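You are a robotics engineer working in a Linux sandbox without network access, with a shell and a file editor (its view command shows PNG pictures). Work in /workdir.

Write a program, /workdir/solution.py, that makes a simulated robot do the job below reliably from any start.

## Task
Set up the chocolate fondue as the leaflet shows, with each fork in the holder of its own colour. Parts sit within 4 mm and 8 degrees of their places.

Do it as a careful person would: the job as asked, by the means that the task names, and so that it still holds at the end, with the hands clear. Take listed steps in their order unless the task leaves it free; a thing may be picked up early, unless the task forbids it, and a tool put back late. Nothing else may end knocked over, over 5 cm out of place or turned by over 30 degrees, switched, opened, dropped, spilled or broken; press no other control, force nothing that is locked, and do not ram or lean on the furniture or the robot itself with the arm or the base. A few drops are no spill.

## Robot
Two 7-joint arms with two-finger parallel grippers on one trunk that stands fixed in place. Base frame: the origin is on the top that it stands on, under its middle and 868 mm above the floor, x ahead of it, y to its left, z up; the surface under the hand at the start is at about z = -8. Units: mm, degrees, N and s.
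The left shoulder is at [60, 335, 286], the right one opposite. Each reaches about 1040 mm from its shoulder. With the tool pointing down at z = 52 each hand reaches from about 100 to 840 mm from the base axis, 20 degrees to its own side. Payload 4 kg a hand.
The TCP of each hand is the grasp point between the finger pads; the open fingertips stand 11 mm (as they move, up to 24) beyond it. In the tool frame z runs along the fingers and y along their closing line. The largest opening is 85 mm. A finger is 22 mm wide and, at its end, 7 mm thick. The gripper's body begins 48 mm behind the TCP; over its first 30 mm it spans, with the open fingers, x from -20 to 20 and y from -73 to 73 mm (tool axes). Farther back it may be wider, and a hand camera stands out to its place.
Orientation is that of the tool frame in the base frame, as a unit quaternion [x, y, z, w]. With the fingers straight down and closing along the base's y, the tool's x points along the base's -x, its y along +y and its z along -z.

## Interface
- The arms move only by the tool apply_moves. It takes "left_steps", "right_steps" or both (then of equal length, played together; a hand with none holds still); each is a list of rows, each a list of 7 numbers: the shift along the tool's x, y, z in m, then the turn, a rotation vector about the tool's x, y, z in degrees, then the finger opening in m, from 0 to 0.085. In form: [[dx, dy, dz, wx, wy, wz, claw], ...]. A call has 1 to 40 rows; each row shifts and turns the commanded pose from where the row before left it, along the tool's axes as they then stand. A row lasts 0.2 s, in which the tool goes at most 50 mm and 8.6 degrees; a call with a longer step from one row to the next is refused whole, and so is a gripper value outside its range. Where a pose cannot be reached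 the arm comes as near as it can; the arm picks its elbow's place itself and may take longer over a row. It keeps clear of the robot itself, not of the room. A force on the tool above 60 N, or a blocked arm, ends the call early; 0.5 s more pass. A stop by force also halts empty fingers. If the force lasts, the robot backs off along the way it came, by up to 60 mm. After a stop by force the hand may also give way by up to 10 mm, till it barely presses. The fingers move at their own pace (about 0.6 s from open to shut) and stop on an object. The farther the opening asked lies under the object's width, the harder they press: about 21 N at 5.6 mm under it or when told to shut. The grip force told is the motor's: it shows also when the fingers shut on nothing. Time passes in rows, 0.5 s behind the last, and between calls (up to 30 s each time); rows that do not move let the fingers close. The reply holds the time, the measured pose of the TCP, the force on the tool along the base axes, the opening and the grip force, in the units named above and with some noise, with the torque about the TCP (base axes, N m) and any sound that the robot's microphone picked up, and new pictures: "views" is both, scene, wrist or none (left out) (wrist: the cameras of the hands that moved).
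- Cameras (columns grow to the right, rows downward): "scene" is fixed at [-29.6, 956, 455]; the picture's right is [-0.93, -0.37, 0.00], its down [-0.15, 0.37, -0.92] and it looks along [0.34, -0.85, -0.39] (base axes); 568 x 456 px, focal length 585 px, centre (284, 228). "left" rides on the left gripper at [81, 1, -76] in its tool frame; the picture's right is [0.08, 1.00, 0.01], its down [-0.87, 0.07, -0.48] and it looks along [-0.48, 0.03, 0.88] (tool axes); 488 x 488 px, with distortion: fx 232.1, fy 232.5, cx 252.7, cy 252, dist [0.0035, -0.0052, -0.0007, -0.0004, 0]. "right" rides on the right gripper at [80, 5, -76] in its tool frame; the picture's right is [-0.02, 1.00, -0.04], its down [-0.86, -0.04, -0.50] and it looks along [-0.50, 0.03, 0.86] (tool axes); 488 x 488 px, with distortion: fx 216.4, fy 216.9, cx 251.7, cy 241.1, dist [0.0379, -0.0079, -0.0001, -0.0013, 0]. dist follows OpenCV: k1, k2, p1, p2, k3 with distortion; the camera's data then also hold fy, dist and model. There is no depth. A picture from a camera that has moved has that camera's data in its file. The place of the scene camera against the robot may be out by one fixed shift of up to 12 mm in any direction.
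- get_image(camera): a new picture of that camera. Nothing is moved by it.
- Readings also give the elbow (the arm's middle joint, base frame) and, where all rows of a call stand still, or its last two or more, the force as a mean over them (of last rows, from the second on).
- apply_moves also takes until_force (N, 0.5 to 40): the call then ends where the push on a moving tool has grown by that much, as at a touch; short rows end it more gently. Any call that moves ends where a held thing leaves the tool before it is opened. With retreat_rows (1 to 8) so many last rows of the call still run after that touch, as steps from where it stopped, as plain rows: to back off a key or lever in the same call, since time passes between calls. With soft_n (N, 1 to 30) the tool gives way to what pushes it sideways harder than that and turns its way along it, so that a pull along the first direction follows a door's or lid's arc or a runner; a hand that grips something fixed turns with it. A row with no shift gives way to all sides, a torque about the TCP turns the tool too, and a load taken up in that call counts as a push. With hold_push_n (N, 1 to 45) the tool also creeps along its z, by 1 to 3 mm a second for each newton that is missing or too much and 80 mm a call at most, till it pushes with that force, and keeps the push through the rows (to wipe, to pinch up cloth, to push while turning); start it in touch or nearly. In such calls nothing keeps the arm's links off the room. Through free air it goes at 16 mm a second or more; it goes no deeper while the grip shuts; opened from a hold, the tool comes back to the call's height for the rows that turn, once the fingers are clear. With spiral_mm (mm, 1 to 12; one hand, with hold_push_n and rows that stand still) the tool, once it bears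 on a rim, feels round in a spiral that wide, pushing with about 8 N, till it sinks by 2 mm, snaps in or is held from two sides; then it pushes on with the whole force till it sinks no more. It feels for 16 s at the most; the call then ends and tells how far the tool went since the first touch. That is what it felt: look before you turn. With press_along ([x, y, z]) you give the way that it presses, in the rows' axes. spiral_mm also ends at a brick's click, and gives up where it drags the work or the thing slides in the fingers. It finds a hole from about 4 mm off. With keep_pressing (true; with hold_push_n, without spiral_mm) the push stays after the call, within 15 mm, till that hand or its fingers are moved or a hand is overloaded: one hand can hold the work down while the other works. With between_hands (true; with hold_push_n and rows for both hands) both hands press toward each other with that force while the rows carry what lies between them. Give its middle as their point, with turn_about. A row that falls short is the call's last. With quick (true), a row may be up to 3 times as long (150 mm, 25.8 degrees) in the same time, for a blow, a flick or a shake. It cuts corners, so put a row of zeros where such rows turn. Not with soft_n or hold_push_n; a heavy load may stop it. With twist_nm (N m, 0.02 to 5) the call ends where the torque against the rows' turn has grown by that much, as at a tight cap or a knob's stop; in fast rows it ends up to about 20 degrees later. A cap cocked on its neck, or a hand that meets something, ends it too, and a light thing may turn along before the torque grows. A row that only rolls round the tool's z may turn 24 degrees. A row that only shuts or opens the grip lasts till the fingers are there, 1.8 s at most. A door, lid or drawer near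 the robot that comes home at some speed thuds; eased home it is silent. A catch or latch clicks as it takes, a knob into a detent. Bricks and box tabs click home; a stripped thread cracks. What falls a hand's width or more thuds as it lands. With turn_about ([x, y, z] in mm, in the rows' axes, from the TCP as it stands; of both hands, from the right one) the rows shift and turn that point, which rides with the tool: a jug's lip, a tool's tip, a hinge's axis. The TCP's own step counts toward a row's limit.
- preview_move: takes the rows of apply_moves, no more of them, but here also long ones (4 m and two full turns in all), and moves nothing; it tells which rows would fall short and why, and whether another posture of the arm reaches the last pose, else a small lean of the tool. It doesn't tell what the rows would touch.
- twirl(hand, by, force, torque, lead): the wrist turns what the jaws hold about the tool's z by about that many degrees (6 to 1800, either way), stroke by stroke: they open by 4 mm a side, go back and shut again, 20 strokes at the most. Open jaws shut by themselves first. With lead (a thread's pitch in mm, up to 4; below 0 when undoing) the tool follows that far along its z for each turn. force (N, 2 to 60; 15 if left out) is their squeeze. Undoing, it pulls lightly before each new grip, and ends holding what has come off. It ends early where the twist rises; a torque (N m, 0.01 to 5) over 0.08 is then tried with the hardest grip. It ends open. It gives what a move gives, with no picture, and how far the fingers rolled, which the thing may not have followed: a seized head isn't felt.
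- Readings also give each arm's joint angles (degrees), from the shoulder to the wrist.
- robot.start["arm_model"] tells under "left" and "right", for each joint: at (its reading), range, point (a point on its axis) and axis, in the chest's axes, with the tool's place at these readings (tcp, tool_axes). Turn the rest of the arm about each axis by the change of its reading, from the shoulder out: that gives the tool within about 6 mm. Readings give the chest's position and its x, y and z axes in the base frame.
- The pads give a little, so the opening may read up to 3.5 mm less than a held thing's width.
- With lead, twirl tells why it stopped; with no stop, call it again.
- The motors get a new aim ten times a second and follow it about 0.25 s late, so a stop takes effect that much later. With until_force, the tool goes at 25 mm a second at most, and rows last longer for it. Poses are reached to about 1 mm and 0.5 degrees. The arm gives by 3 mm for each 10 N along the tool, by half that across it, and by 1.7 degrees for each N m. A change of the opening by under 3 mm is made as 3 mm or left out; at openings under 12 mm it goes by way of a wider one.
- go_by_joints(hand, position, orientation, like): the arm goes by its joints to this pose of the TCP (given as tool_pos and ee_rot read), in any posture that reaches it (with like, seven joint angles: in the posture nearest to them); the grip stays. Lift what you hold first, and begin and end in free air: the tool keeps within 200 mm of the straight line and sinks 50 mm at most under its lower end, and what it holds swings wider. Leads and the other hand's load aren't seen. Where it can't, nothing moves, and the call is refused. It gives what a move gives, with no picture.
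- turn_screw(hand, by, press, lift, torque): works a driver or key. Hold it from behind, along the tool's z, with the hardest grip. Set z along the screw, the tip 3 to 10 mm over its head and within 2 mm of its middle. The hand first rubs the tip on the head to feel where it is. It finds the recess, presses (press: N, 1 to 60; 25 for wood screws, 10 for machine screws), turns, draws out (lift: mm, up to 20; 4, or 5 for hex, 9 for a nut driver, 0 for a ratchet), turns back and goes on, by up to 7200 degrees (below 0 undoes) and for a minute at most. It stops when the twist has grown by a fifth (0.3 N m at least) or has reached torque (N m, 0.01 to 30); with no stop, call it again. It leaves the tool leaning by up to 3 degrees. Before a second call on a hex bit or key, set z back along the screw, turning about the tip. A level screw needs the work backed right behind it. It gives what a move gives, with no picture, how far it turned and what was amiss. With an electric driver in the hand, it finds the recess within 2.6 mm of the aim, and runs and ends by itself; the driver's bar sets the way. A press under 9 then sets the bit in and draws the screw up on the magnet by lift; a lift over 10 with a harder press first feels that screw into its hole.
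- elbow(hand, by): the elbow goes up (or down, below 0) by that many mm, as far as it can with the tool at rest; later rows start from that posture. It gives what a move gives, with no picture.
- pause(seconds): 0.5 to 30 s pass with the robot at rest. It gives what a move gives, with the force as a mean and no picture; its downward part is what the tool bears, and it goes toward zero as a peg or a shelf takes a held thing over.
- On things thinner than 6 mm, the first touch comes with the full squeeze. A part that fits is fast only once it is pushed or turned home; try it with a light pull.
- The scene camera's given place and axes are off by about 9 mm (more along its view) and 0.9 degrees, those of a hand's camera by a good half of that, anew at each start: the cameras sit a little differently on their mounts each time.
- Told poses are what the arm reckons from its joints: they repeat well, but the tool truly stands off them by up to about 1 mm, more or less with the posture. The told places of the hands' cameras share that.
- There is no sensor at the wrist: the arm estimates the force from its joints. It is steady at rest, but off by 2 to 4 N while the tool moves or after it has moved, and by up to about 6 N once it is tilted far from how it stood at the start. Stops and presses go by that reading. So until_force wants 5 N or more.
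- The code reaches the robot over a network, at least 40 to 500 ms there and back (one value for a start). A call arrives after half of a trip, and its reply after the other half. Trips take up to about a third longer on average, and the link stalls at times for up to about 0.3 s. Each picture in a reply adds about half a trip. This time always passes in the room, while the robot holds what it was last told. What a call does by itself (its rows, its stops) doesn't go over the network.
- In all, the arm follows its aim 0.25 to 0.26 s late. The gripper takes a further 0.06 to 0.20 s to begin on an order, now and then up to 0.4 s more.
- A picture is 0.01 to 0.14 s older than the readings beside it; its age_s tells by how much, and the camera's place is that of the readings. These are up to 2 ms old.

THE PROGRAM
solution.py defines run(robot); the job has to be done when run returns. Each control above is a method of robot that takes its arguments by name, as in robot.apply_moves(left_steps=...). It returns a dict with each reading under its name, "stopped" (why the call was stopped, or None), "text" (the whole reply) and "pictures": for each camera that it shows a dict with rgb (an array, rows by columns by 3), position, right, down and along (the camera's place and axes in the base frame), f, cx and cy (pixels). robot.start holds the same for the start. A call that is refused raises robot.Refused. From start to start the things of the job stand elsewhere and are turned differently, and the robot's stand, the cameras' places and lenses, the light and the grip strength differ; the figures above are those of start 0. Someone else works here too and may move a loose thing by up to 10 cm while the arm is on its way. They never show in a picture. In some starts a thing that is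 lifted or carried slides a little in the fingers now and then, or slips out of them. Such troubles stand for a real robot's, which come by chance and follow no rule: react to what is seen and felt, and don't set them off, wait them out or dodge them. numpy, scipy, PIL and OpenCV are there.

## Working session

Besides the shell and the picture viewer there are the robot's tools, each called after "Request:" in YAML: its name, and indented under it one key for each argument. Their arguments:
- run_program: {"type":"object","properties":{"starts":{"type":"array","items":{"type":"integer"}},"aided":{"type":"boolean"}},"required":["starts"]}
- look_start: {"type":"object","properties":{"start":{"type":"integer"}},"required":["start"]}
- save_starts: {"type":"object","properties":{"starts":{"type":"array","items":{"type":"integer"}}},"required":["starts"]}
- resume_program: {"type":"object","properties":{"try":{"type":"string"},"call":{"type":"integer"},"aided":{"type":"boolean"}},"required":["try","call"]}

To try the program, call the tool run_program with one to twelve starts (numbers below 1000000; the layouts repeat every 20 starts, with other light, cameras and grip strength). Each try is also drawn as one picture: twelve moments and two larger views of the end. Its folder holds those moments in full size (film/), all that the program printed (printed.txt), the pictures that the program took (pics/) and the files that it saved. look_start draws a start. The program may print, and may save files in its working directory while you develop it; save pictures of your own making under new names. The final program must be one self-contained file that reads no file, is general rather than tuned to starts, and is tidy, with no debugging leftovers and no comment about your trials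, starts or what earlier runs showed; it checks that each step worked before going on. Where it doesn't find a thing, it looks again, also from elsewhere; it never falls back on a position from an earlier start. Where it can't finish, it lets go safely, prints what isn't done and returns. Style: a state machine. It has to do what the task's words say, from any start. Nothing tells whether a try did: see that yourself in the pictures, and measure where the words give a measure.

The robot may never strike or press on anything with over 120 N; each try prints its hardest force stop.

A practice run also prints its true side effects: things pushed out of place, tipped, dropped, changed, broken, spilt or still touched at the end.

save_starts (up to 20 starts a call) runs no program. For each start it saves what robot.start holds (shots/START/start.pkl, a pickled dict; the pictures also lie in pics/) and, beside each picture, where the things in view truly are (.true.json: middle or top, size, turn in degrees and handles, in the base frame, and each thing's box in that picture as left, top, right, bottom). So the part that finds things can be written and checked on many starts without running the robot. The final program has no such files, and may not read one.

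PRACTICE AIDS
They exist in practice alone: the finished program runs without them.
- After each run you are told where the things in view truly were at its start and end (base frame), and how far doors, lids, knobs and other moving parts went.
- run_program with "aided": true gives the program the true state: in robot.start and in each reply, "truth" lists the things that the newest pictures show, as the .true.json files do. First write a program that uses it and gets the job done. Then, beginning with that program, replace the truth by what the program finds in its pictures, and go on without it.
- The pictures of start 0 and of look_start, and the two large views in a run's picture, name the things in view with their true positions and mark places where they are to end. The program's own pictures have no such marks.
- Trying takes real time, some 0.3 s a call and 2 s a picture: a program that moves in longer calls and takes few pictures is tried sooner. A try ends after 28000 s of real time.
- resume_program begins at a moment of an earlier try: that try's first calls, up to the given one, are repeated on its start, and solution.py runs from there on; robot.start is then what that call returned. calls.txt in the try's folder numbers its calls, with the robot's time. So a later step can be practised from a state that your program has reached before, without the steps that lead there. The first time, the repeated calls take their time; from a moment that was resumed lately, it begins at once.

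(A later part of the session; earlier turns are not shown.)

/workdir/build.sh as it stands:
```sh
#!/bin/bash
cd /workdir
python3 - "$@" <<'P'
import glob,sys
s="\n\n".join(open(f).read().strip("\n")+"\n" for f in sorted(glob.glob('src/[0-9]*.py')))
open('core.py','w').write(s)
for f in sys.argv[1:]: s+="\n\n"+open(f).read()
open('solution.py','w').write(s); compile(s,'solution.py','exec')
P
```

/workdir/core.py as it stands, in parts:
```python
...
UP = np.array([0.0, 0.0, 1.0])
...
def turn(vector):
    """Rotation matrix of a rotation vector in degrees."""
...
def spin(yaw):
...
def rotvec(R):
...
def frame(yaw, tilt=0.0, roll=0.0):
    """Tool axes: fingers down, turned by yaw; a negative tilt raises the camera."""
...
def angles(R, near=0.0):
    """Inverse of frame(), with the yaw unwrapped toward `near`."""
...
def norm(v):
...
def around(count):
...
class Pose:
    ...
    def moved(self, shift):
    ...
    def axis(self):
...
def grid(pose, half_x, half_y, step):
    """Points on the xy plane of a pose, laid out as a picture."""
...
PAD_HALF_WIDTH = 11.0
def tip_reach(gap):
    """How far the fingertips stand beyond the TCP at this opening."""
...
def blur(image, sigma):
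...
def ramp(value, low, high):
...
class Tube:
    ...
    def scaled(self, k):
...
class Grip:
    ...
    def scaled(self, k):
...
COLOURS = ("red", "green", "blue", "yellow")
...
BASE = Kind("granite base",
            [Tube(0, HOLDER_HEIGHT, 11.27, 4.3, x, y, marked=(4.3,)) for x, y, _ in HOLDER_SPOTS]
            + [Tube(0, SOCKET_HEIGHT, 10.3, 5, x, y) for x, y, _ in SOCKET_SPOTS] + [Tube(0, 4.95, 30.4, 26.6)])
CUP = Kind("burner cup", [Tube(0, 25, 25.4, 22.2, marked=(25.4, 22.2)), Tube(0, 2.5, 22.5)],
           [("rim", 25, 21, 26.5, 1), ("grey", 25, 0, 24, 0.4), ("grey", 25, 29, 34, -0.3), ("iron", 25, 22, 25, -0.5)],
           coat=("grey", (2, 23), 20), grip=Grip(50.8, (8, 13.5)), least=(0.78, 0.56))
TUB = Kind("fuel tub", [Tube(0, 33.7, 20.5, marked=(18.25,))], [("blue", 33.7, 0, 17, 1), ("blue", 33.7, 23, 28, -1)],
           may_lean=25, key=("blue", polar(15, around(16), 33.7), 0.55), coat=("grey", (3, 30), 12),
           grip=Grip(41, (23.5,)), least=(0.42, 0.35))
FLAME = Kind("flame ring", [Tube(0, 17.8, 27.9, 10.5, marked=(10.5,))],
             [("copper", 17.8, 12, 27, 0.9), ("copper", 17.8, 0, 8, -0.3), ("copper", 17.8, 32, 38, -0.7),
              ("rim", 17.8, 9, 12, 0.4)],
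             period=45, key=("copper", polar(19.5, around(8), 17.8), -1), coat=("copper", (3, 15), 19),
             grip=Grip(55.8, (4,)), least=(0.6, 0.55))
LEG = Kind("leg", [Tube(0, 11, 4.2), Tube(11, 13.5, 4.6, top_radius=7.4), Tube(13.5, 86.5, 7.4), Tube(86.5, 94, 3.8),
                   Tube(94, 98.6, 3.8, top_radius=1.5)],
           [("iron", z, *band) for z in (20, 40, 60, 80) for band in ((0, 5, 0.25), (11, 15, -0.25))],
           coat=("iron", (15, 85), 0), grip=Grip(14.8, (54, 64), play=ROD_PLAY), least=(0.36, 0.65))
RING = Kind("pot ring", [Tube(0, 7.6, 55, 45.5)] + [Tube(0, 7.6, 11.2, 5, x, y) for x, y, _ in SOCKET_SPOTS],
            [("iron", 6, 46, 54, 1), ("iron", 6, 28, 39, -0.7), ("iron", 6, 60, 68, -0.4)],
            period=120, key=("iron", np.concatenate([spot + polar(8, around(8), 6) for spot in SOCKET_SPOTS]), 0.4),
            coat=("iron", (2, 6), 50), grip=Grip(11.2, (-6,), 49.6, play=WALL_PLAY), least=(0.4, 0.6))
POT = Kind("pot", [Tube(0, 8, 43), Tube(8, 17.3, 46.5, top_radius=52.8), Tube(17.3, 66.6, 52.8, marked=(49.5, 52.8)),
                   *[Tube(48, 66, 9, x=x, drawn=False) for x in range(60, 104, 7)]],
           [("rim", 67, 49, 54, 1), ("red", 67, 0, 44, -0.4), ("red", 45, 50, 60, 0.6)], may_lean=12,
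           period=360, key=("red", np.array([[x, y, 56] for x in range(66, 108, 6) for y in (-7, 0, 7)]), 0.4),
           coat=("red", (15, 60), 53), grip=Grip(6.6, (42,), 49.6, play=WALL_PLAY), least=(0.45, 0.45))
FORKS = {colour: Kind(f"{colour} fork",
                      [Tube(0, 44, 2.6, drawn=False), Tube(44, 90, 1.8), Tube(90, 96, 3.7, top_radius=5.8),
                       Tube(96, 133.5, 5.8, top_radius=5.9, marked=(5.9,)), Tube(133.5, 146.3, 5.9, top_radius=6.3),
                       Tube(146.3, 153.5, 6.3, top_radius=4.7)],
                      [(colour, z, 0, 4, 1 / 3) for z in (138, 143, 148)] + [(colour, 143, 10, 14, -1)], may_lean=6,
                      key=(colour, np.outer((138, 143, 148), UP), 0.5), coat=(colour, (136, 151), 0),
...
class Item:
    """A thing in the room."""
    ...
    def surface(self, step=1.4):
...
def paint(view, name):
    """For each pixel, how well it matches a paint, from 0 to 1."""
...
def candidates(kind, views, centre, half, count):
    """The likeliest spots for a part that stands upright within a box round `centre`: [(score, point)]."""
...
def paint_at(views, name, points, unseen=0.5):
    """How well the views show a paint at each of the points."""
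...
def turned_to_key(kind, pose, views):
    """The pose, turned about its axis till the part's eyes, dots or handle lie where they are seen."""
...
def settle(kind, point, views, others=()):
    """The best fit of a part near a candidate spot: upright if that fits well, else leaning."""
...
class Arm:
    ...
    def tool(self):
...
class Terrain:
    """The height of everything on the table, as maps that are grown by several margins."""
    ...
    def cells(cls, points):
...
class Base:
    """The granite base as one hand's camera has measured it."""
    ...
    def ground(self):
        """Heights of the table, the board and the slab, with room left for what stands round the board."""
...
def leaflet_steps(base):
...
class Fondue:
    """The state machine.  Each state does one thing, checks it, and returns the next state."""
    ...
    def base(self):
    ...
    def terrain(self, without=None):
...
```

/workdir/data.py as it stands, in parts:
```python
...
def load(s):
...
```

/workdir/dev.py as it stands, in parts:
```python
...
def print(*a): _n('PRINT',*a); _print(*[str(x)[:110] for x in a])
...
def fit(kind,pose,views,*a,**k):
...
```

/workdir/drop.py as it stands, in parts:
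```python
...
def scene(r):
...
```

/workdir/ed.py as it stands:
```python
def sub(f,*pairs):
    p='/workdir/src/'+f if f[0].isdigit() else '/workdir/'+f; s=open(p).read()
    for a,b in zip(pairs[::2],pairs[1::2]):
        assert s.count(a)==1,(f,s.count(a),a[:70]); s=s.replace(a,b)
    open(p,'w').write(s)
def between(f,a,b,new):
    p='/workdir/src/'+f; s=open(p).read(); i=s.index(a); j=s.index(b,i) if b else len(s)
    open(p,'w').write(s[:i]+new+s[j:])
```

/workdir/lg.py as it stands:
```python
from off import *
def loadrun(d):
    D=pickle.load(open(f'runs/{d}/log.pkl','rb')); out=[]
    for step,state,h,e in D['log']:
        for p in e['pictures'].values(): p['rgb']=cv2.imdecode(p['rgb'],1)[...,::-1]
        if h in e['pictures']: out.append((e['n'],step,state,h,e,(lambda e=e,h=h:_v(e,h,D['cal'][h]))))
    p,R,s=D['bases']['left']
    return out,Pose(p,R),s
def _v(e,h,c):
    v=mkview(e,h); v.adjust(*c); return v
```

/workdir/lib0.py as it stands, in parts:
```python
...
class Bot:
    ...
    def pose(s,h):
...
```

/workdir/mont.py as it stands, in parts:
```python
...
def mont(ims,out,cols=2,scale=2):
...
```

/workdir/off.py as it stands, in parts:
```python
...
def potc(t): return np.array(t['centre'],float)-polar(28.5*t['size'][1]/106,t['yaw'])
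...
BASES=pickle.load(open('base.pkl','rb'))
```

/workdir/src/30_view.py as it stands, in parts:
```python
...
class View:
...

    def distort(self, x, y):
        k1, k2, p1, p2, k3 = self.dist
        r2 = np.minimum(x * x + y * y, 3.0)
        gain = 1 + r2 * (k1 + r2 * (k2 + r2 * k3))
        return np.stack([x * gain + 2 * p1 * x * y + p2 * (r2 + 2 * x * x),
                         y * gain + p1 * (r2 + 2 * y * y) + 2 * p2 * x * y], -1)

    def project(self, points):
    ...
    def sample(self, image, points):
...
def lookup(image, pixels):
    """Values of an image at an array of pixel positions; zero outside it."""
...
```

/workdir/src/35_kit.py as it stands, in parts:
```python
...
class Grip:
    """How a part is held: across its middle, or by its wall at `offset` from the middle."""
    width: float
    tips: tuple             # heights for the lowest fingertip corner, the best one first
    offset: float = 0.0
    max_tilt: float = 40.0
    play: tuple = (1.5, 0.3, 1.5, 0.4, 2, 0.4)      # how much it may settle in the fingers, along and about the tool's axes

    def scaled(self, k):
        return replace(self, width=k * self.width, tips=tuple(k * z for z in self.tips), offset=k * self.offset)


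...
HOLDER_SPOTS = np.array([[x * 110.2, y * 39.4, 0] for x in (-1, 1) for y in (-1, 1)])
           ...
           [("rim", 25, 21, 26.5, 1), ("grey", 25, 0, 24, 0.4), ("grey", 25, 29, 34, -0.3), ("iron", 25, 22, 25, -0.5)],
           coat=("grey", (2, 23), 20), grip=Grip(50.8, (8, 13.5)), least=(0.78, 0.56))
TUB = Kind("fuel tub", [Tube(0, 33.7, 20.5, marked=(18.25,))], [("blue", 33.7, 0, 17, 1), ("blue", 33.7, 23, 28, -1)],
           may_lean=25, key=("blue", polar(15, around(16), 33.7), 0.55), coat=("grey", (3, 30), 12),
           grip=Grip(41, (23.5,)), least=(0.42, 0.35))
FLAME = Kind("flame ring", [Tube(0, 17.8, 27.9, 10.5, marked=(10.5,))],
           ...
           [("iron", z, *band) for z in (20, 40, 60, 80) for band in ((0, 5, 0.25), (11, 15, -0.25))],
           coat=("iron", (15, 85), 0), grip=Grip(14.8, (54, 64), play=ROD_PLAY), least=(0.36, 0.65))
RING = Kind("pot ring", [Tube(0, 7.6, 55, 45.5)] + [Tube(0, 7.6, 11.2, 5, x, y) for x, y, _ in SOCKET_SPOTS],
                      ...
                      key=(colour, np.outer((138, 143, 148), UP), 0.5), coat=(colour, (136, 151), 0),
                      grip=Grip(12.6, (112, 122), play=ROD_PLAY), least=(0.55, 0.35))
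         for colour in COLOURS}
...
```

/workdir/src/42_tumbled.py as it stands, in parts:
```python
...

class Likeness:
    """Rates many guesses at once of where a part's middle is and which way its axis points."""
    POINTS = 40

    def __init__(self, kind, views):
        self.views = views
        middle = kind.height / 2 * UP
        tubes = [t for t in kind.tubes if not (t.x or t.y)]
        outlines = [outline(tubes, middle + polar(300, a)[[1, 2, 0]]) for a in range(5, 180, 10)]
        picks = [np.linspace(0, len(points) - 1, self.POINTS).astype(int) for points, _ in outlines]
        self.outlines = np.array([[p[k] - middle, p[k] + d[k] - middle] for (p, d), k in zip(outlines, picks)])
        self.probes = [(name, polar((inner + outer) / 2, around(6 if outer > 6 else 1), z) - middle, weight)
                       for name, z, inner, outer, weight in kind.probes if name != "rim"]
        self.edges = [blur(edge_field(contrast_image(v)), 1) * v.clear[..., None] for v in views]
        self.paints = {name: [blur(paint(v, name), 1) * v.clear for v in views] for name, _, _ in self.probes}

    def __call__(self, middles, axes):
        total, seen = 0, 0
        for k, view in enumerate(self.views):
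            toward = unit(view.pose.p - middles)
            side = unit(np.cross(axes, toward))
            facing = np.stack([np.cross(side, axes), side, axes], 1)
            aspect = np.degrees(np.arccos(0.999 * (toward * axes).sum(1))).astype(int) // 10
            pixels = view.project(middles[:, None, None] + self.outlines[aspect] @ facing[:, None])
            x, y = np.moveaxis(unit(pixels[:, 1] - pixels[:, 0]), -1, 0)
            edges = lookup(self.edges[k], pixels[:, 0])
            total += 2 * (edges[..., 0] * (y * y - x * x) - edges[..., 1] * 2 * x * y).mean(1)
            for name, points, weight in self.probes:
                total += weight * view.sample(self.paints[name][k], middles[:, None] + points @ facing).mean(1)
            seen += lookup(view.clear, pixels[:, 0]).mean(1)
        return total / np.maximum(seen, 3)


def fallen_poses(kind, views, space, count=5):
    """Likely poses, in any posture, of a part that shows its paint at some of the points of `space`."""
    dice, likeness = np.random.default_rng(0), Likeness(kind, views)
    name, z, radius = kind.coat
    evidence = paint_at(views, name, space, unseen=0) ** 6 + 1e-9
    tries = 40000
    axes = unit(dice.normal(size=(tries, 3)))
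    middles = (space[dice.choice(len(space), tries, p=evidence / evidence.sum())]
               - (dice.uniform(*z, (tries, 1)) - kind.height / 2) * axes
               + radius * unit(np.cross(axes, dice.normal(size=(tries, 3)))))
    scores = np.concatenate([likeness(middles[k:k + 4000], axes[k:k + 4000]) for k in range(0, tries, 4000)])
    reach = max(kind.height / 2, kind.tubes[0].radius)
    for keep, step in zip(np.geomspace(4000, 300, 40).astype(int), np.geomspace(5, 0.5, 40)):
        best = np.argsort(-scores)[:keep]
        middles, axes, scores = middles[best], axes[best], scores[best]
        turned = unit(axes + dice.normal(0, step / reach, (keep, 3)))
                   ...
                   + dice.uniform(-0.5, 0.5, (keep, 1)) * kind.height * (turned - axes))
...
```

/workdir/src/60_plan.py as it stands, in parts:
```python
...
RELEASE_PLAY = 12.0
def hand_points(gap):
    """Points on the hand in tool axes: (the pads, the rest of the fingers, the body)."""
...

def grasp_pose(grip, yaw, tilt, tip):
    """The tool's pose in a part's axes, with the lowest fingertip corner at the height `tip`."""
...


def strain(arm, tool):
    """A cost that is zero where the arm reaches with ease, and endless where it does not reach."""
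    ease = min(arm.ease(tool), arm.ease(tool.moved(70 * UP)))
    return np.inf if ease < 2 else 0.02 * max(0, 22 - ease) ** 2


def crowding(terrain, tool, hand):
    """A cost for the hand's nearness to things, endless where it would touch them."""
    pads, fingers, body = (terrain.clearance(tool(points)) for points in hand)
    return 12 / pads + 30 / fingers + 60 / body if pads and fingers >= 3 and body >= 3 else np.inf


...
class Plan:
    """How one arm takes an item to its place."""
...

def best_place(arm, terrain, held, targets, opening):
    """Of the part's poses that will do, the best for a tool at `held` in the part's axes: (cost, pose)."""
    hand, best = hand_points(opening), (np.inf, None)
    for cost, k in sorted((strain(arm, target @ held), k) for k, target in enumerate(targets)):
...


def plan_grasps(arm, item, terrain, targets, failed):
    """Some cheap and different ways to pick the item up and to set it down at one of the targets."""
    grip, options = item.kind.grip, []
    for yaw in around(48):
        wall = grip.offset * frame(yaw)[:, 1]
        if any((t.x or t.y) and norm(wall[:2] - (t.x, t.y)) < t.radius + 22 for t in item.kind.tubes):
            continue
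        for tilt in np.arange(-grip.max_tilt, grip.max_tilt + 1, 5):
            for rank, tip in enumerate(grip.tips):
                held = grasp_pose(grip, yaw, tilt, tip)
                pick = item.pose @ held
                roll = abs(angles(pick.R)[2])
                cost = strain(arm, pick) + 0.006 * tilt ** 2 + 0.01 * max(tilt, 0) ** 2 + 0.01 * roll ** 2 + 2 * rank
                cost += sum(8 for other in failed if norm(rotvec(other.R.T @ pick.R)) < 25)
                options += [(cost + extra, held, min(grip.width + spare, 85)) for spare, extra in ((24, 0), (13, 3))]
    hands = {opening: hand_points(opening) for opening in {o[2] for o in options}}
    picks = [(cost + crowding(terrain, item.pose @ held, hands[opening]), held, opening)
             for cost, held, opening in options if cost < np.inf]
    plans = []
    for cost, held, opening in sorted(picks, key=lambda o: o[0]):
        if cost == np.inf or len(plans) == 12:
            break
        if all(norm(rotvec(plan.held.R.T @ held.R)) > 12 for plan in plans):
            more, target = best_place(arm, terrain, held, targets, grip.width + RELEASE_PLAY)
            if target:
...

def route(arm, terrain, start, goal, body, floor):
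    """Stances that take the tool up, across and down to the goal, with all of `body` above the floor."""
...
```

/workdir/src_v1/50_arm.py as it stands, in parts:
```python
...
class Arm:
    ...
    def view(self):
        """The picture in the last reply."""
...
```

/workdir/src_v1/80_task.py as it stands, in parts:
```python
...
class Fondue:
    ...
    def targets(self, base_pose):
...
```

```bash
cd /workdir && python3 - <<'E'
from ed import *
sub('30_view.py','''    def distort(self''','''    def clear_of(self, points):
        """Mask of the pixels that show neither the hand nor a dense cloud of points."""
        mask = np.pad(self.clear, 1)
        columns, rows = np.clip(np.round(self.project(points)) + 1, 0, self.size + 1).astype(int).T
        mask[rows, columns] = 0
        return cv2.erode(mask[1:-1, 1:-1], np.ones((4, 4), np.uint8))

    def distort(self''')
sub('42_tumbled.py','''    def __init__(self, kind, views):
        self.views = views
''','''    def __init__(self, kind, views, known, ground):
        self.kind, self.views, self.ground = kind, views, ground
        cloud = np.concatenate([thing.surface(2) for thing in known])
        self.clear = [v.clear_of(cloud) for v in views]
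''','''1) * v.clear[..., None] for v in views]''','''1) * clear[..., None] for v, clear in zip(views, self.clear)]''',
'''1) * v.clear for v in views] for name, _, _ in self.probes}
''','''1) * clear for v, clear in zip(views, self.clear)]
                       for name, _, _ in [kind.coat, *self.probes]}

    def coat_at(self, points):
        return sum(v.sample(image, points) for v, image in zip(self.views, self.paints[self.kind.coat[0]]))

    def sunk(self, middles, axes):
        """How far the part's axis would reach into the table or the base."""
        points = [middles + share * self.kind.height * axes for share in (-0.5, -0.25, 0, 0.25, 0.5)]
        return np.max([self.ground[Terrain.cells(p)] - p[:, 2] for p in points], 0).clip(0)
''','''            seen += lookup(view.clear, pixels[:, 0]).mean(1)
        return total / np.maximum(seen, 3)''','''            seen += lookup(view.clear + self.clear[k], pixels[:, 0]).mean(1) / 2
        return total / np.maximum(seen, 3) - 0.03 * self.sunk(middles, axes)''',
'def fallen_poses(kind, views, space, count=5):','def fallen_poses(kind, views, space, known, ground, count=5):',
'Likeness(kind, views)\n','Likeness(kind, views, known, ground)\n',
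'''    name, z, radius = kind.coat
    evidence = paint_at(views, name, space, unseen=0) ** 6 + 1e-9''','''    _, z, radius = kind.coat
    evidence = np.float64(likeness.coat_at(space)) ** 4 + 1e-9''')
E
./build.sh dev.py; cat > t18.py <<'E'
from drop import *
import sys,time
KINDS=[(CUP,'cup'),(TUB,'fuel'),(FLAME,'flame'),(LEG,'leg'),(RING,'pot ring'),(POT,'chocolate pot')]+[(FORKS[c],c+' dip') for c in COLOURS]
Z={'left':330,'middle':0,'right':-300}
for r in map(int,sys.argv[2:]):
  V,b,s,T=scene(r); zb=b.p[2]-18.2*s; known=[Item(BASE.scaled(s),b)]; B=Base.__new__(Base); B.pose,B.size=b,s; G=B.ground(); G=np.where(G>b.p[2]+1,zb-12,G)
  zone=lambda t:min(Z,key=lambda z:abs(b.p[1]+Z[z]-t['centre'][1]))
  for kind,name in KINDS:
    for t in T:
      if name in t['name'] and t['tilt']<=8: K=kind.scaled(s); known.append(Item(K,settle(K,candidates(K,V[zone(t)],np.r_[(potc(t) if kind is POT else t['centre'])[:2],t['foot_top_z'][0]],(15,15),1)[0][1],V[zone(t)]).pose))
  for kind,name in [KINDS[int(i)] for i in sys.argv[1]]:
    K=kind.scaled(s); TT=[t for t in T if name in t['name']]
    for z in [zone(t) for t in TT if t['tilt']>8]:
      t0=time.time()
      sp=np.concatenate([grid(Pose(np.array([300,b.p[1]+Z[z],zb+h])),190,220,4).reshape(-1,3) for h in range(-8,75,5)])
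      sp=sp[sp[:,2]>B.ground()[Terrain.cells(sp)]]
      o=[]; best=None
      for sc,p in fallen_poses(K,V[z],sp,known,G):
        f=fit(K,p,V[z],(4,4,4,6,6,0),others=known)
        if K.period>90: f=fit(K,turned_to_key(K,f.pose,V[z]),V[z],(4,4,4,6,6,3),others=known)
        c=f.pose(K.height/2*UP); t=min(TT,key=lambda t:norm(c-t['centre']))
        o.append(f"{sc:.2f}/{f.support:.2f}(d{norm(c-(potc(t) if kind is POT else t['centre'])):.0f} l{f.pose.lean-t['tilt']:.0f})")
        if best is None or sc+2*f.support>best[0]: best=sc+2*f.support,f,len(o)-1
      known.append(Item(K,best[1].pose))
      print(r,name[:5],z[0],[t['tilt'] for t in TT],o.pop(best[2]),'|',' '.join(o[:2]),flush=True)
  pickle.dump(known,open(f'known{r}.pkl','wb'))
E
export OMP_NUM_THREADS=1; (python3 t18.py 5402136789 20 25 28 > o1.txt &) ; python3 t18.py 5402136789 22 27 30 > o2.txt; sleep 5; cat o1.txt o2.txt
```

```text
20 pot r l [9] 2.21/0.93(d9 l-0) | 2.21/0.93(d9 l163) 2.09/0.73(d10 l-1)
20 fuel l [90] 1.17/0.84(d1 l1) | 1.04/0.83(d1 l-2) 0.97/0.52(d1 l26)
20 leg m [99, 90, 0] 0.85/0.68(d200 l-29) | 0.94/0.54(d229 l-70) 0.86/0.64(d25 l30)
20 leg m [99, 90, 0] 0.82/0.75(d4 l1) | 0.87/0.63(d19 l25) 0.85/0.61(d24 l31)
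20 red d r [94] 1.72/0.92(d2 l2) | 1.67/0.83(d5 l5) 1.61/0.92(d1 l1)
20 green r [94] 1.81/0.89(d2 l2) | 1.73/0.80(d7 l7) 1.71/0.89(d1 l1)
20 blue  r [89] 1.39/0.91(d1 l1) | 1.34/0.89(d3 l4) 1.26/0.72(d8 l10)
20 yello l [80] 1.42/0.55(d67 l46) | 1.44/0.52(d52 l44) 1.43/0.49(d52 l36)
25 choco r [11] 1.64/0.94(d20 l159) | 1.51/0.91(d4 l-0) 1.48/0.73(d17 l163)
25 pot r l [10] 2.15/0.96(d9 l160) | 2.04/0.96(d9 l0) 1.89/0.76(d8 l163)
25 flame m [90] 1.32/0.89(d0 l0) | 1.26/0.87(d1 l-0) 1.01/0.76(d4 l9)
25 fuel l [90] 1.90/0.91(d1 l-1) | 1.49/0.50(d10 l5) 1.49/0.40(d7 l-11)
25 leg m [88, 9, 90] 1.75/0.83(d1 l162) | 1.65/0.75(d2 l2) 1.40/0.53(d4 l-5)
25 leg m [88, 9, 90] 0.95/0.50(d214 l36) | 0.99/0.47(d205 l40) 0.92/0.49(d212 l-25)
25 leg m [88, 9, 90] 0.90/0.63(d19 l6) | 0.87/0.58(d20 l0) 0.84/0.63(d8 l-6)
25 green r [95] 1.74/0.92(d2 l3) | 1.77/0.45(d69 l65) 1.75/0.48(d63 l55)
25 blue  r [88] 1.27/0.67(d74 l66) | 1.25/0.60(d83 l70) 1.25/0.56(d85 l65)
25 yello r [89] 1.38/0.68(d2 l3) | 1.45/0.43(d67 l59) 1.41/0.44(d60 l53)
28 cup m [162] 1.55/0.63(d2 l-155) | 1.42/0.56(d4 l-138) 1.40/0.58(d5 l-150)
28 fuel l [180] 1.10/0.85(d2 l-2) | 1.15/0.73(d1 l-179) 1.01/0.50(d4 l-168)
28 leg m [0, 90, 0] 1.38/0.63(d356 l63) | 1.47/0.57(d367 l-58) 1.37/0.50(d360 l-59)
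28 red d r [88] 1.76/0.79(d1 l-0) | 1.74/0.60(d65 l56) 1.74/0.66(d60 l51)
28 green m [95] 1.72/0.71(d10 l7) | 1.69/0.57(d62 l46) 1.67/0.60(d59 l42)
28 blue  r [91] 1.77/0.66(d51 l42) | 1.75/0.64(d91 l79) 1.75/0.54(d65 l58)
22 pot r l [22] 2.03/0.95(d8 l136) | 2.01/0.95(d8 l0) 1.63/0.58(d9 l1)
22 fuel l [90] 1.33/0.82(d1 l2) | 1.05/0.50(d4 l57) 1.01/0.78(d2 l3)
22 leg m [106, 77, 90] 1.45/0.78(d4 l2) | 1.47/0.61(d8 l-15) 1.45/0.71(d3 l-35)
22 leg m [106, 77, 90] 1.48/0.76(d2 l-32) | 1.54/0.64(d16 l-23) 1.49/0.53(d8 l-17)
22 leg m [106, 77, 90] 1.54/0.59(d16 l-23) | 1.47/0.61(d10 l-16) 1.46/0.54(d7 l40)
22 red d m [108] 1.68/0.55(d28 l22) | 1.68/0.52(d41 l34) 1.68/0.44(d52 l40)
22 green m [99] 1.54/0.76(d5 l-6) | 1.62/0.63(d11 l10) 1.58/0.64(d7 l6)
22 blue  m [89] 1.42/0.76(d1 l-2) | 1.43/0.48(d108 l70) 1.42/0.51(d108 l77)
22 yello m [97] 1.60/0.49(d41 l32) | 1.70/0.43(d68 l49) 1.64/0.41(d75 l56)
27 choco m [20] 1.54/0.80(d7 l1) | 1.36/0.64(d5 l-7) 1.30/0.55(d6 l-9)
27 pot r l [18] 2.03/0.94(d9 l144) | 2.03/0.88(d10 l3) 1.96/0.93(d9 l-0)
27 cup m [30] 1.03/0.91(d1 l-0) | 0.84/0.64(d188 l22) 0.84/0.74(d4 l119)
27 leg m [88, 71, 90] 1.46/0.64(d192 l19) | 1.48/0.50(d191 l17) 1.46/0.63(d200 l21)
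27 leg m [88, 71, 90] 1.35/0.72(d19 l-9) | 1.22/0.68(d16 l-26) 1.21/0.72(d11 l-3)
27 leg m [88, 71, 90] 1.09/0.65(d34 l-36) | 1.14/0.58(d17 l-23) 1.12/0.62(d24 l7)
27 red d m [89] 1.85/0.63(d97 l77) | 1.82/0.59(d101 l74) 1.82/0.61(d108 l70)
27 green m [89] 1.61/0.72(d1 l0) | 1.63/0.48(d78 l50) 1.58/0.49(d82 l52)
27 blue  m [89] 1.45/0.78(d3 l-2) | 1.39/0.78(d2 l3) 1.34/0.74(d3 l-2)
30 leg m [81, 90, 0] 1.34/0.55(d272 l29) | 1.31/0.53(d266 l27) 1.30/0.51(d268 l-9)
30 leg m [81, 90, 0] 1.10/0.50(d274 l5) | 1.19/0.40(d269 l-12) 1.16/0.36(d268 l30)
30 red d m [87] 1.55/0.73(d1 l-0) | 1.55/0.38(d107 l67) 1.55/0.46(d108 l55)
30 green m [91] 1.53/0.81(d1 l1) | 1.59/0.73(d12 l13) 1.57/0.74(d5 l-4)
30 blue  m [89] 1.46/0.41(d79 l58) | 1.50/0.35(d89 l61) 1.49/0.35(d105 l69)
```

```bash
cd /workdir && cat > t19.py <<'E'
from drop import *
ims=[]
for r in (20,28,30,25):
  V,b,s,T=scene(r); known=pickle.load(open(f'known{r}.pkl','rb')); v=V['middle'][3]
  known=[k for k in known if k.pose.lean<20]
  m=v.clear_of(np.concatenate([k.surface(2) for k in known]))
  ims.append(u8(v.colour*m[...,None]+(1-m[...,None])*(255,0,255))[:330,40:300])
  ims.append(u8(np.dstack([paint(v,'iron')*255]*3))[:330,40:300])
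mont(ims,'v/a.png',4,1.4)
E
python3 t19.py
```

```text
(no output)
```

View /workdir/v/a.png

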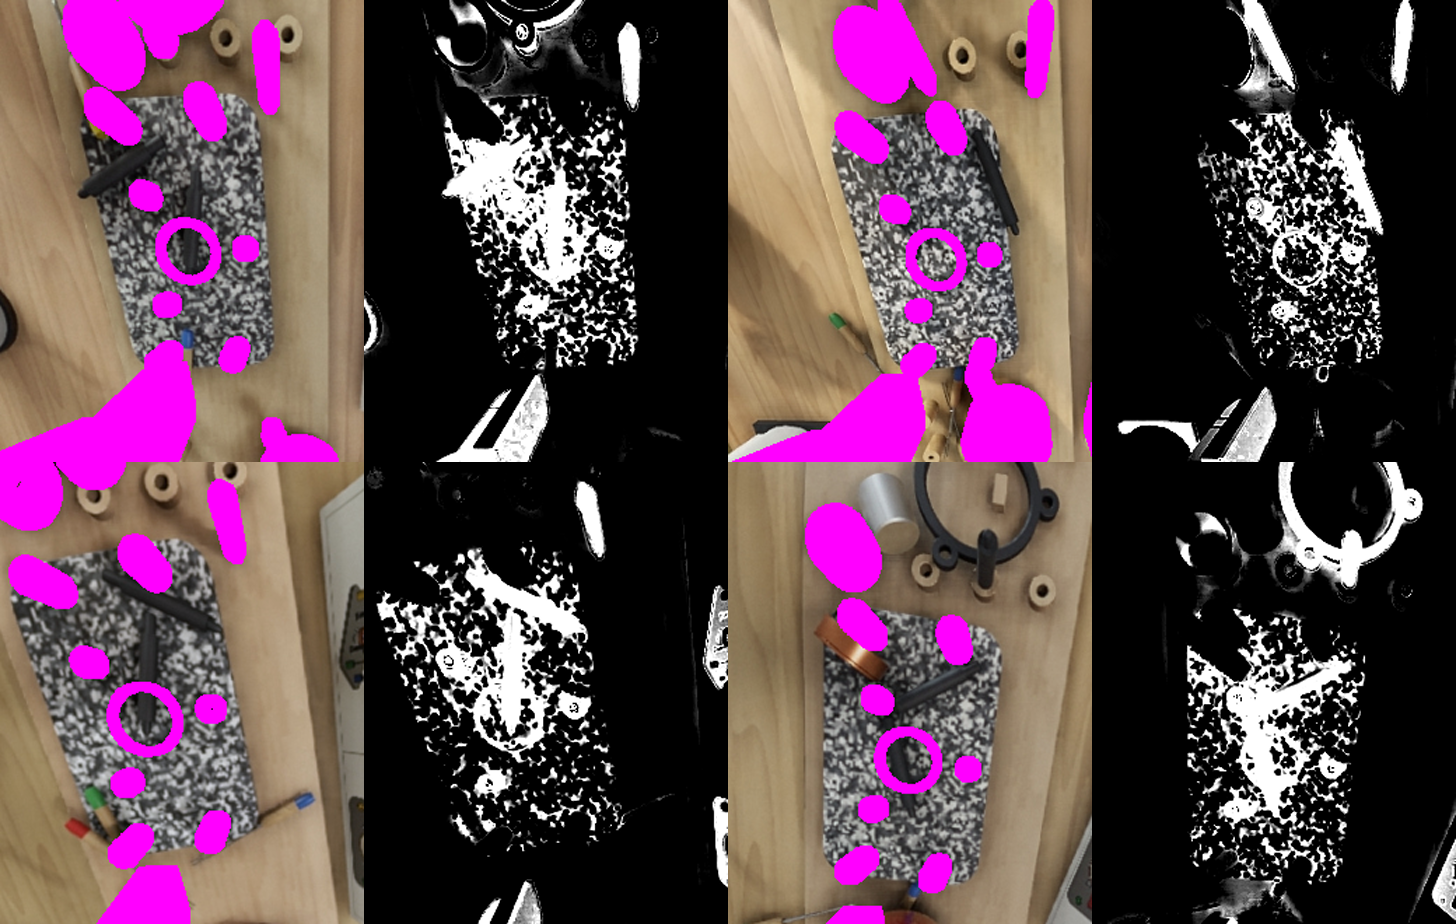

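```bash
cd /workdir && cat > t19.py <<'E'
from drop import *
ims=[]
for r in (20,22,27,28,30,25):
  V,b,s,T=scene(r); v=V['middle'][3]
  e=np.sqrt(np.abs(cv2.cornerMinEigenVal(np.log(blur(v.grey,0.7)+12),4)))
  print(r,np.quantile(v.sample(e,grid(b,80,60,2)),[.05,.25,.5]).round(4))
  sm=ramp(e,0.04,0.02)
  ims.append(u8(np.dstack([paint(v,'iron')*sm*255,paint(v,'iron')*sm*255,e*2500]))[:330,40:300])
mont(ims,'v/a.png',6,1)
E
python3 t19.py
```

```text
20 [0.0488 0.1112 0.1464]
22 [0.0462 0.0743 0.0969]
27 [0.0243 0.1092 0.1526]
28 [0.093  0.1381 0.1759]
30 [0.0401 0.0981 0.1346]
25 [0.0293 0.1055 0.1458]
```

View /workdir/v/a.png

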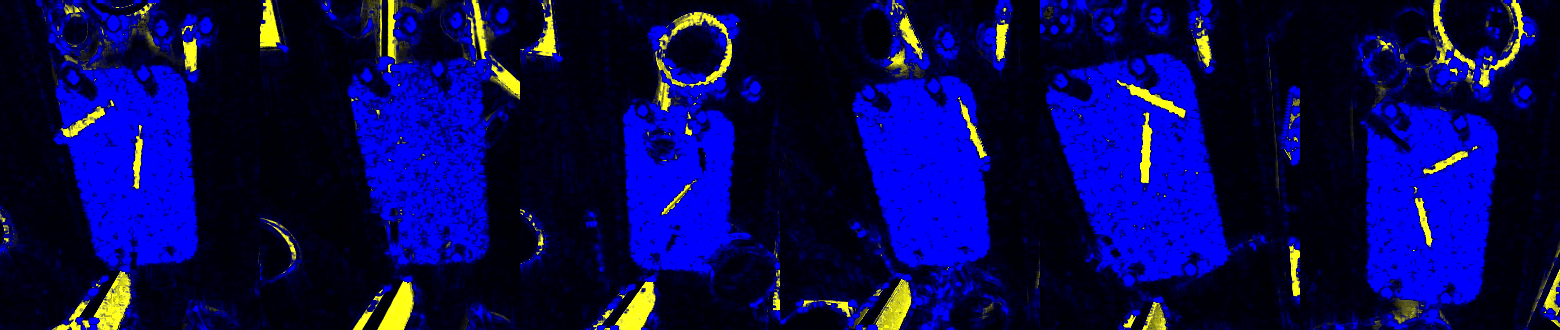

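```bash
cd /workdir && python3 - <<'E'
from ed import *
sub('42_tumbled.py','''known, ground):
        self.kind, self.views, self.ground = kind, views, ground
        cloud = np.concatenate([thing.surface(2) for thing in known])
''','''known, ground):
        self.kind, self.views = kind, views
        self.ground, self.above_all = ground, Terrain(ground, known).maps[-1]
        cloud = np.concatenate([thing.surface(2) for thing in known])
''','''        self.paints = {name: [blur(paint(v, name), 1) * clear for v, clear in zip(views, self.clear)]
                       for name, _, _ in [kind.coat, *self.probes]}
''','''        self.paints = {name: [blur(paint(v, name) * (smoothness(v) if name in ("iron", "grey") else 1), 1) * clear
                              for v, clear in zip(views, self.clear)] for name, _, _ in [kind.coat, *self.probes]}
''','''    def sunk(self, middles, axes):
        """How far the part's axis would reach into the table or the base."""
        points = [middles + share * self.kind.height * axes for share in (-0.5, -0.25, 0, 0.25, 0.5)]
        return np.max([self.ground[Terrain.cells(p)] - p[:, 2] for p in points], 0).clip(0)
''','''    def out_of_rest(self, middles, axes):
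        """How far the part's axis would reach into the ground, or one half of it would hang in the air."""
        points = [middles + share * self.kind.height * axes for share in (-0.5, -0.25, 0, 0.25, 0.5)]
        sunk = np.array([self.ground[Terrain.cells(p)] - p[:, 2] for p in points])
        aloft = np.array([p[:, 2] - self.above_all[Terrain.cells(p)] for p in points]) - self.kind.radius
        return sunk.max(0).clip(0) + np.maximum(aloft[:3].min(0), aloft[2:].min(0)).clip(0)
''','self.sunk(','self.out_of_rest(','count=5','count=10','''class Likeness:''','''def smoothness(view):
    """One where the picture is plain or shows a straight edge, zero on the granite's speckles."""
    return np.float32(ramp(cv2.cornerMinEigenVal(np.log(blur(view.grey, 0.7) + 12), 4), 0.003, 0.0006))


class Likeness:''')
E
./build.sh dev.py; sed -i 's/known=\[Item(BASE.scaled(s),b)\]/known=[Item(Kind("h",BASE.tubes[:4]).scaled(s),b)]/; s/join(o\[:2\])/join(o[:1])/' t18.py
export OMP_NUM_THREADS=1; (python3 t18.py 5402136789 20 25 28 > o1.txt &) ; python3 t18.py 5402136789 22 27 30 > o2.txt; sleep 12; cat o1.txt o2.txt | grep -v "pot r"
```

```text
20 fuel l [90] 1.19/0.85(d1 l1) | 1.04/0.83(d1 l-3)
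20 leg m [99, 90, 0] 1.06/0.73(d17 l-22) | 1.16/0.67(d8 l-15)
20 leg m [99, 90, 0] 1.08/0.72(d4 l4) | 1.09/0.62(d8 l17)
20 red d r [94] 1.73/0.92(d2 l2) | 1.68/0.83(d5 l5)
20 green r [94] 1.81/0.89(d2 l2) | 1.75/0.81(d6 l5)
20 blue  r [89] 1.40/0.91(d1 l1) | 1.33/0.85(d3 l5)
20 yello l [80] 1.27/0.86(d1 l-3) | 1.40/0.51(d43 l34)
25 choco r [11] 1.64/0.94(d20 l159) | 1.51/0.91(d4 l-0)
25 flame m [90] 1.38/0.88(d1 l0) | 1.27/0.87(d1 l-0)
25 fuel l [90] 1.92/0.90(d1 l-1) | 1.50/0.47(d9 l1)
25 leg m [88, 9, 90] 1.44/0.93(d2 l0) | 1.15/0.54(d7 l10)
25 leg m [88, 9, 90] 1.04/0.70(d5 l9) | 1.19/0.55(d300 l-30)
25 leg m [88, 9, 90] 1.09/0.52(d216 l34) | 1.10/0.48(d211 l28)
25 green r [95] 1.74/0.94(d2 l2) | 1.69/0.93(d1 l1)
25 blue  r [88] 1.29/0.66(d74 l66) | 1.26/0.62(d87 l76)
25 yello r [89] 1.35/0.76(d1 l0) | 1.37/0.67(d2 l3)
28 cup m [162] 1.44/0.74(d5 l7) | 1.58/0.67(d2 l-153)
28 fuel l [180] 1.08/0.86(d2 l-2) | 1.13/0.72(d1 l-178)
28 leg m [0, 90, 0] 1.34/0.81(d2 l-1) | 1.41/0.74(d1 l5)
28 red d r [88] 1.76/0.78(d1 l-0) | 1.67/0.67(d19 l16)
28 green m [95] 1.65/0.76(d3 l2) | 1.71/0.69(d11 l8)
28 blue  r [91] 1.74/0.77(d13 l13) | 1.77/0.64(d52 l42)
22 fuel l [90] 1.34/0.82(d1 l2) | 1.09/0.46(d3 l58)
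22 leg m [106, 77, 90] 1.45/0.77(d4 l2) | 1.52/0.73(d2 l2)
22 leg m [106, 77, 90] 1.53/0.70(d3 l-35) | 1.54/0.65(d10 l-46)
22 leg m [106, 77, 90] 1.36/0.70(d3 l-2) | 1.43/0.54(d4 l-15)
22 red d m [108] 1.55/0.86(d3 l1) | 1.65/0.53(d24 l21)
22 green m [99] 1.50/0.79(d2 l-1) | 1.58/0.60(d12 l10)
22 blue  m [89] 1.42/0.76(d1 l-2) | 1.41/0.49(d110 l69)
22 yello m [97] 1.62/0.50(d45 l34) | 1.64/0.47(d55 l42)
27 choco m [20] 1.53/0.80(d7 l1) | 1.33/0.61(d5 l-9)
27 cup m [30] 1.28/0.90(d1 l-0) | 1.22/0.86(d2 l118)
27 leg m [88, 71, 90] 1.50/0.60(d199 l19) | 1.44/0.61(d192 l17)
27 leg m [88, 71, 90] 1.15/0.73(d18 l-10) | 1.17/0.63(d17 l-24)
27 leg m [88, 71, 90] 1.11/0.70(d54 l76) | 1.05/0.63(d17 l-25)
27 red d m [89] 1.92/0.63(d98 l68) | 1.93/0.61(d97 l77)
27 green m [89] 1.62/0.72(d1 l1) | 1.54/0.63(d25 l19)
27 blue  m [89] 1.44/0.80(d1 l-1) | 1.38/0.81(d5 l5)
30 leg m [81, 90, 0] 1.38/0.52(d270 l36) | 1.40/0.50(d263 l27)
30 leg m [81, 90, 0] 1.08/0.76(d2 l1) | 1.14/0.68(d11 l-22)
30 red d m [87] 1.55/0.73(d1 l-1) | 1.55/0.46(d73 l55)
30 green m [91] 1.54/0.79(d0 l1) | 1.59/0.73(d13 l13)
30 blue  m [89] 1.30/0.65(d2 l2) | 1.37/0.43(d63 l44)
```

```bash
cd /workdir; python3 - <<'E'
from ed import *
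between('60_plan.py','def grasp_pose','def strain','''def standing_grasps(kind):
    """Ways to hold a part that is about upright: (cost, the tool's pose in the part's axes)."""
    grip = kind.grip
    for yaw in around(48):
        wall = grip.offset * frame(yaw)[:, 1]
        if any((t.x or t.y) and norm(wall[:2] - (t.x, t.y)) < t.radius + 22 for t in kind.tubes):
            continue
        for tilt in range(-40, 41, 5):
            R, aside = frame(yaw, tilt), np.clip(0.25 * tilt, -7, 7)
            for rank, tip in enumerate(grip.tips):
                touch = wall + (tip + (PAD_HALF_WIDTH - abs(aside)) * np.sin(np.radians(abs(tilt)))) * UP
                yield 2 * rank, Pose(touch - R @ [aside, 0, tip_reach(grip.width)], R)


def lying_grasps(kind):
    """Ways to hold a fallen part with the corners of the pads, which reach a little beyond its axis."""
    grip = kind.grip
    for yaw, tilt in product(around(12), range(-170, 181, 10)):
        R, a = frame(yaw, tilt), np.radians(tilt)
        for (rank, height), beyond in product(enumerate(grip.lying), np.minimum(11, grip.width / 2 + np.array([5, -2, -3.2]))):
            inset = beyond / (abs(np.sin(a)) + abs(np.cos(a)))
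            touch = [np.copysign(PAD_HALF_WIDTH - inset, -np.sin(2 * a)), 0, tip_reach(grip.width) - inset]
            yield rank + 40 / beyond, Pose(height * UP - R @ touch, R)


''')
between('60_plan.py','def strain','def crowding','''def strain(arm, tool):
    """A cost that is zero where the arm reaches straight down with ease, and endless where it does not reach."""
    _, tilt, roll = angles(tool.R)
    if abs(tilt) > 62 or abs(roll) > 30:
        return np.inf
    ease = min(arm.ease(tool), arm.ease(tool.moved(70 * UP)))
    slant = 0.003 * tilt ** 2 + 0.005 * max(tilt, 0) ** 2 + 0.01 * roll ** 2
    return np.inf if ease < 2 else slant + 0.02 * max(0, 22 - ease) ** 2


''')
between('60_plan.py','def plan_grasps','def route','''def plan_grasps(arm, item, terrain, targets, failed):
    """Some cheap and different ways to pick the item up and to set it down at one of `targets(held)`."""
    grip, options = item.kind.grip, []
    for cost, held in (standing_grasps if item.pose.lean < 45 else lying_grasps)(item.kind):
        pick = item.pose @ held
        cost += strain(arm, pick)
        if cost < np.inf:
            cost += sum(8 for other in failed if norm(rotvec(other.R.T @ pick.R)) < 25)
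            options += [(cost + extra, held, min(grip.width + spare, 85)) for spare, extra in ((24, 0), (13, 3), (7, 14))]
    hands = {opening: hand_points(opening) for opening in {o[2] for o in options}}
    picks = [(cost + crowding(terrain, item.pose @ held, hands[opening]), held, opening)
             for cost, held, opening in options]
    plans, releasing = [], hand_points(grip.width + RELEASE_PLAY)
    for cost, held, opening in sorted(picks, key=lambda o: o[0]):
        if cost == np.inf or len(plans) == 12:
            break
        if all(norm(rotvec(plan.held.R.T @ held.R)) > 12 for plan in plans):
            more, target = best_place(arm, terrain, held, targets(held), releasing)
            if target:
                plans.append(Plan(cost + more, arm, item, held, opening, target))
    return plans


''')
sub('60_plan.py','held, targets, opening):','held, targets, hand):','hand, best = hand_points(opening), (np.inf, None)','best = np.inf, None')
sub('10_head.py','replace\n','replace\nfrom itertools import product\n')
sub('35_kit.py','    max_tilt: float = 40.0\n','    lying: tuple = ()       # heights on its axis at which it is taken when it lies, the best one first\n',
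', offset=k * self.offset)',', offset=k * self.offset,\n                       lying=tuple(k * z for z in self.lying))',
'(8, 13.5))','(8, 13.5), lying=(17, 12))','(23.5,))','(23.5,), lying=(20, 28, 14))','(4,))','(4,), lying=(13, 9))',
'(54, 64), play','(54, 64), lying=(60, 72, 48, 36, 24), play','(112, 122), play','(112, 122), lying=(112, 124, 102, 142), play')
E
./build.sh dev.py; cat > t20.py <<'E'
from off import *
import time,sys
def mkjob(s,b=None,k=None):
    class R: start={}
    job=Fondue(R); 
    if b is None: b,k=BASES[s,'left']
    B=Base.__new__(Base); B.pose,B.size=b,k; B.board=b.moved(-18.2*k*UP)
    B.holders=dict(red=HOLDER_SPOTS[1],yellow=HOLDER_SPOTS[0],green=HOLDER_SPOTS[2],blue=HOLDER_SPOTS[3])
    job.bases={'left':B,'right':B}; job.arm=job.arms['left']; job.steps=leaflet_steps(B); return job,b,k
if __name__=='__main__':
  job,b,k=mkjob(0)
  for i in map(int,sys.argv[1:]):
    st=job.steps[i]
    for j,x in enumerate(job.steps): x.placed=Item(x.kind,b@Pose(x.spot)) if j<i else None
    ter=job.terrain(); K=st.kind; T=[b@Pose(st.spot,spin(y)) for y in range(0,360,15)]
    for spot in ((-290,20),(280,70)) if i<8 else ((280,70),(250,-85)):
        o=[]; t0=time.time()
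        for hd in range(0,360,30):
            R=spin(hd)@turn([0,90,0]); c=b(np.r_[spot,-18.2*k+K.grip.width/2+(12 if spot[0]<0 else 0)]); it=Item(K,Pose(c-R[:,2]*K.height/2,R))
            P=min((p for a in job.arms.values() for p in plan_grasps(a,it,ter,lambda h:T,[])),key=lambda p:p.cost,default=None)
            o.append(f"{P.arm.name[0]}{P.cost:.0f}({angles((it.pose@P.held).R)[1]:.0f})" if P else '--')
        print(st.name,spot,' '.join(o),round((time.time()-t0)/12,1),flush=True)
E
export OMP_NUM_THREADS=1; (python3 t20.py 1 3 4 5 > o1.txt &) ; python3 t20.py 8 9 10 11 > o2.txt; sleep 20; cat o1.txt o2.txt
```

```text
fuel tub (-290, 20) -- -- l56(50) l69(50) l58(50) -- -- -- -- -- r46(-50) -- 0.6
fuel tub (280, 70) -- -- -- r52(-50) r55(-50) -- l54(-50) -- -- -- r48(-50) r49(-50) 0.9
leg 1 (-290, 20) l39(30) l38(30) l36(30) l40(30) l48(40) -- -- -- r53(30) l42(30) l36(30) l36(30) 0.5
leg 1 (280, 70) r60(30) l53(-30) l44(30) r44(30) r45(30) l56(-30) l47(30) l48(30) l57(30) r44(30) r43(30) r43(30) 0.7
leg 2 (-290, 20) l43(30) l41(30) l38(30) l41(30) l48(40) -- -- -- r44(30) l44(30) r38(30) l37(30) 0.5
leg 2 (280, 70) l71(30) l57(-30) r46(30) r46(30) r47(30) l60(-30) l49(30) l50(30) l68(30) r46(30) r44(30) r44(30) 0.7
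leg 3 (-290, 20) l53(30) l51(30) l44(30) l48(30) l51(40) -- -- -- r52(30) r40(30) r33(30) l44(30) 0.5
leg 3 (280, 70) r58(30) l53(-30) r41(30) r41(30) r42(30) l56(-30) l52(-30) l52(-30) l65(-30) r42(30) r40(30) r40(30) 0.7
red fork (280, 70) -- l59(-30) l50(30) l54(30) r75(-30) l59(-30) l49(30) l52(30) -- r54(30) r53(-50) r54(30) 0.5
red fork (250, -85) -- -- -- r97(30) r54(30) r43(30) l40(30) -- -- l62(30) r104(30) -- 0.4
yellow fork (280, 70) -- l60(-30) r44(30) r44(30) r62(-30) l60(-30) l56(-30) l58(-30) -- r41(30) r40(30) r41(30) 0.6
yellow fork (250, -85) -- -- -- r84(30) r41(30) r40(30) l41(-50) -- -- l71(-30) r91(30) -- 0.4
green fork (280, 70) -- l59(-30) l46(30) r49(30) r61(-30) l56(30) l45(30) l48(30) -- r46(30) r45(30) r45(30) 0.6
green fork (250, -85) -- -- -- r88(30) r45(30) r44(30) l36(30) -- -- l58(30) r96(30) -- 0.4
blue fork (280, 70) -- l77(-30) r47(30) r47(30) r61(-30) l67(30) l61(30) l64(30) -- r44(30) r43(30) r44(30) 0.5
blue fork (250, -85) -- -- -- -- r44(30) r42(30) l42(-60) -- -- l68(30) r94(30) -- 0.4
```

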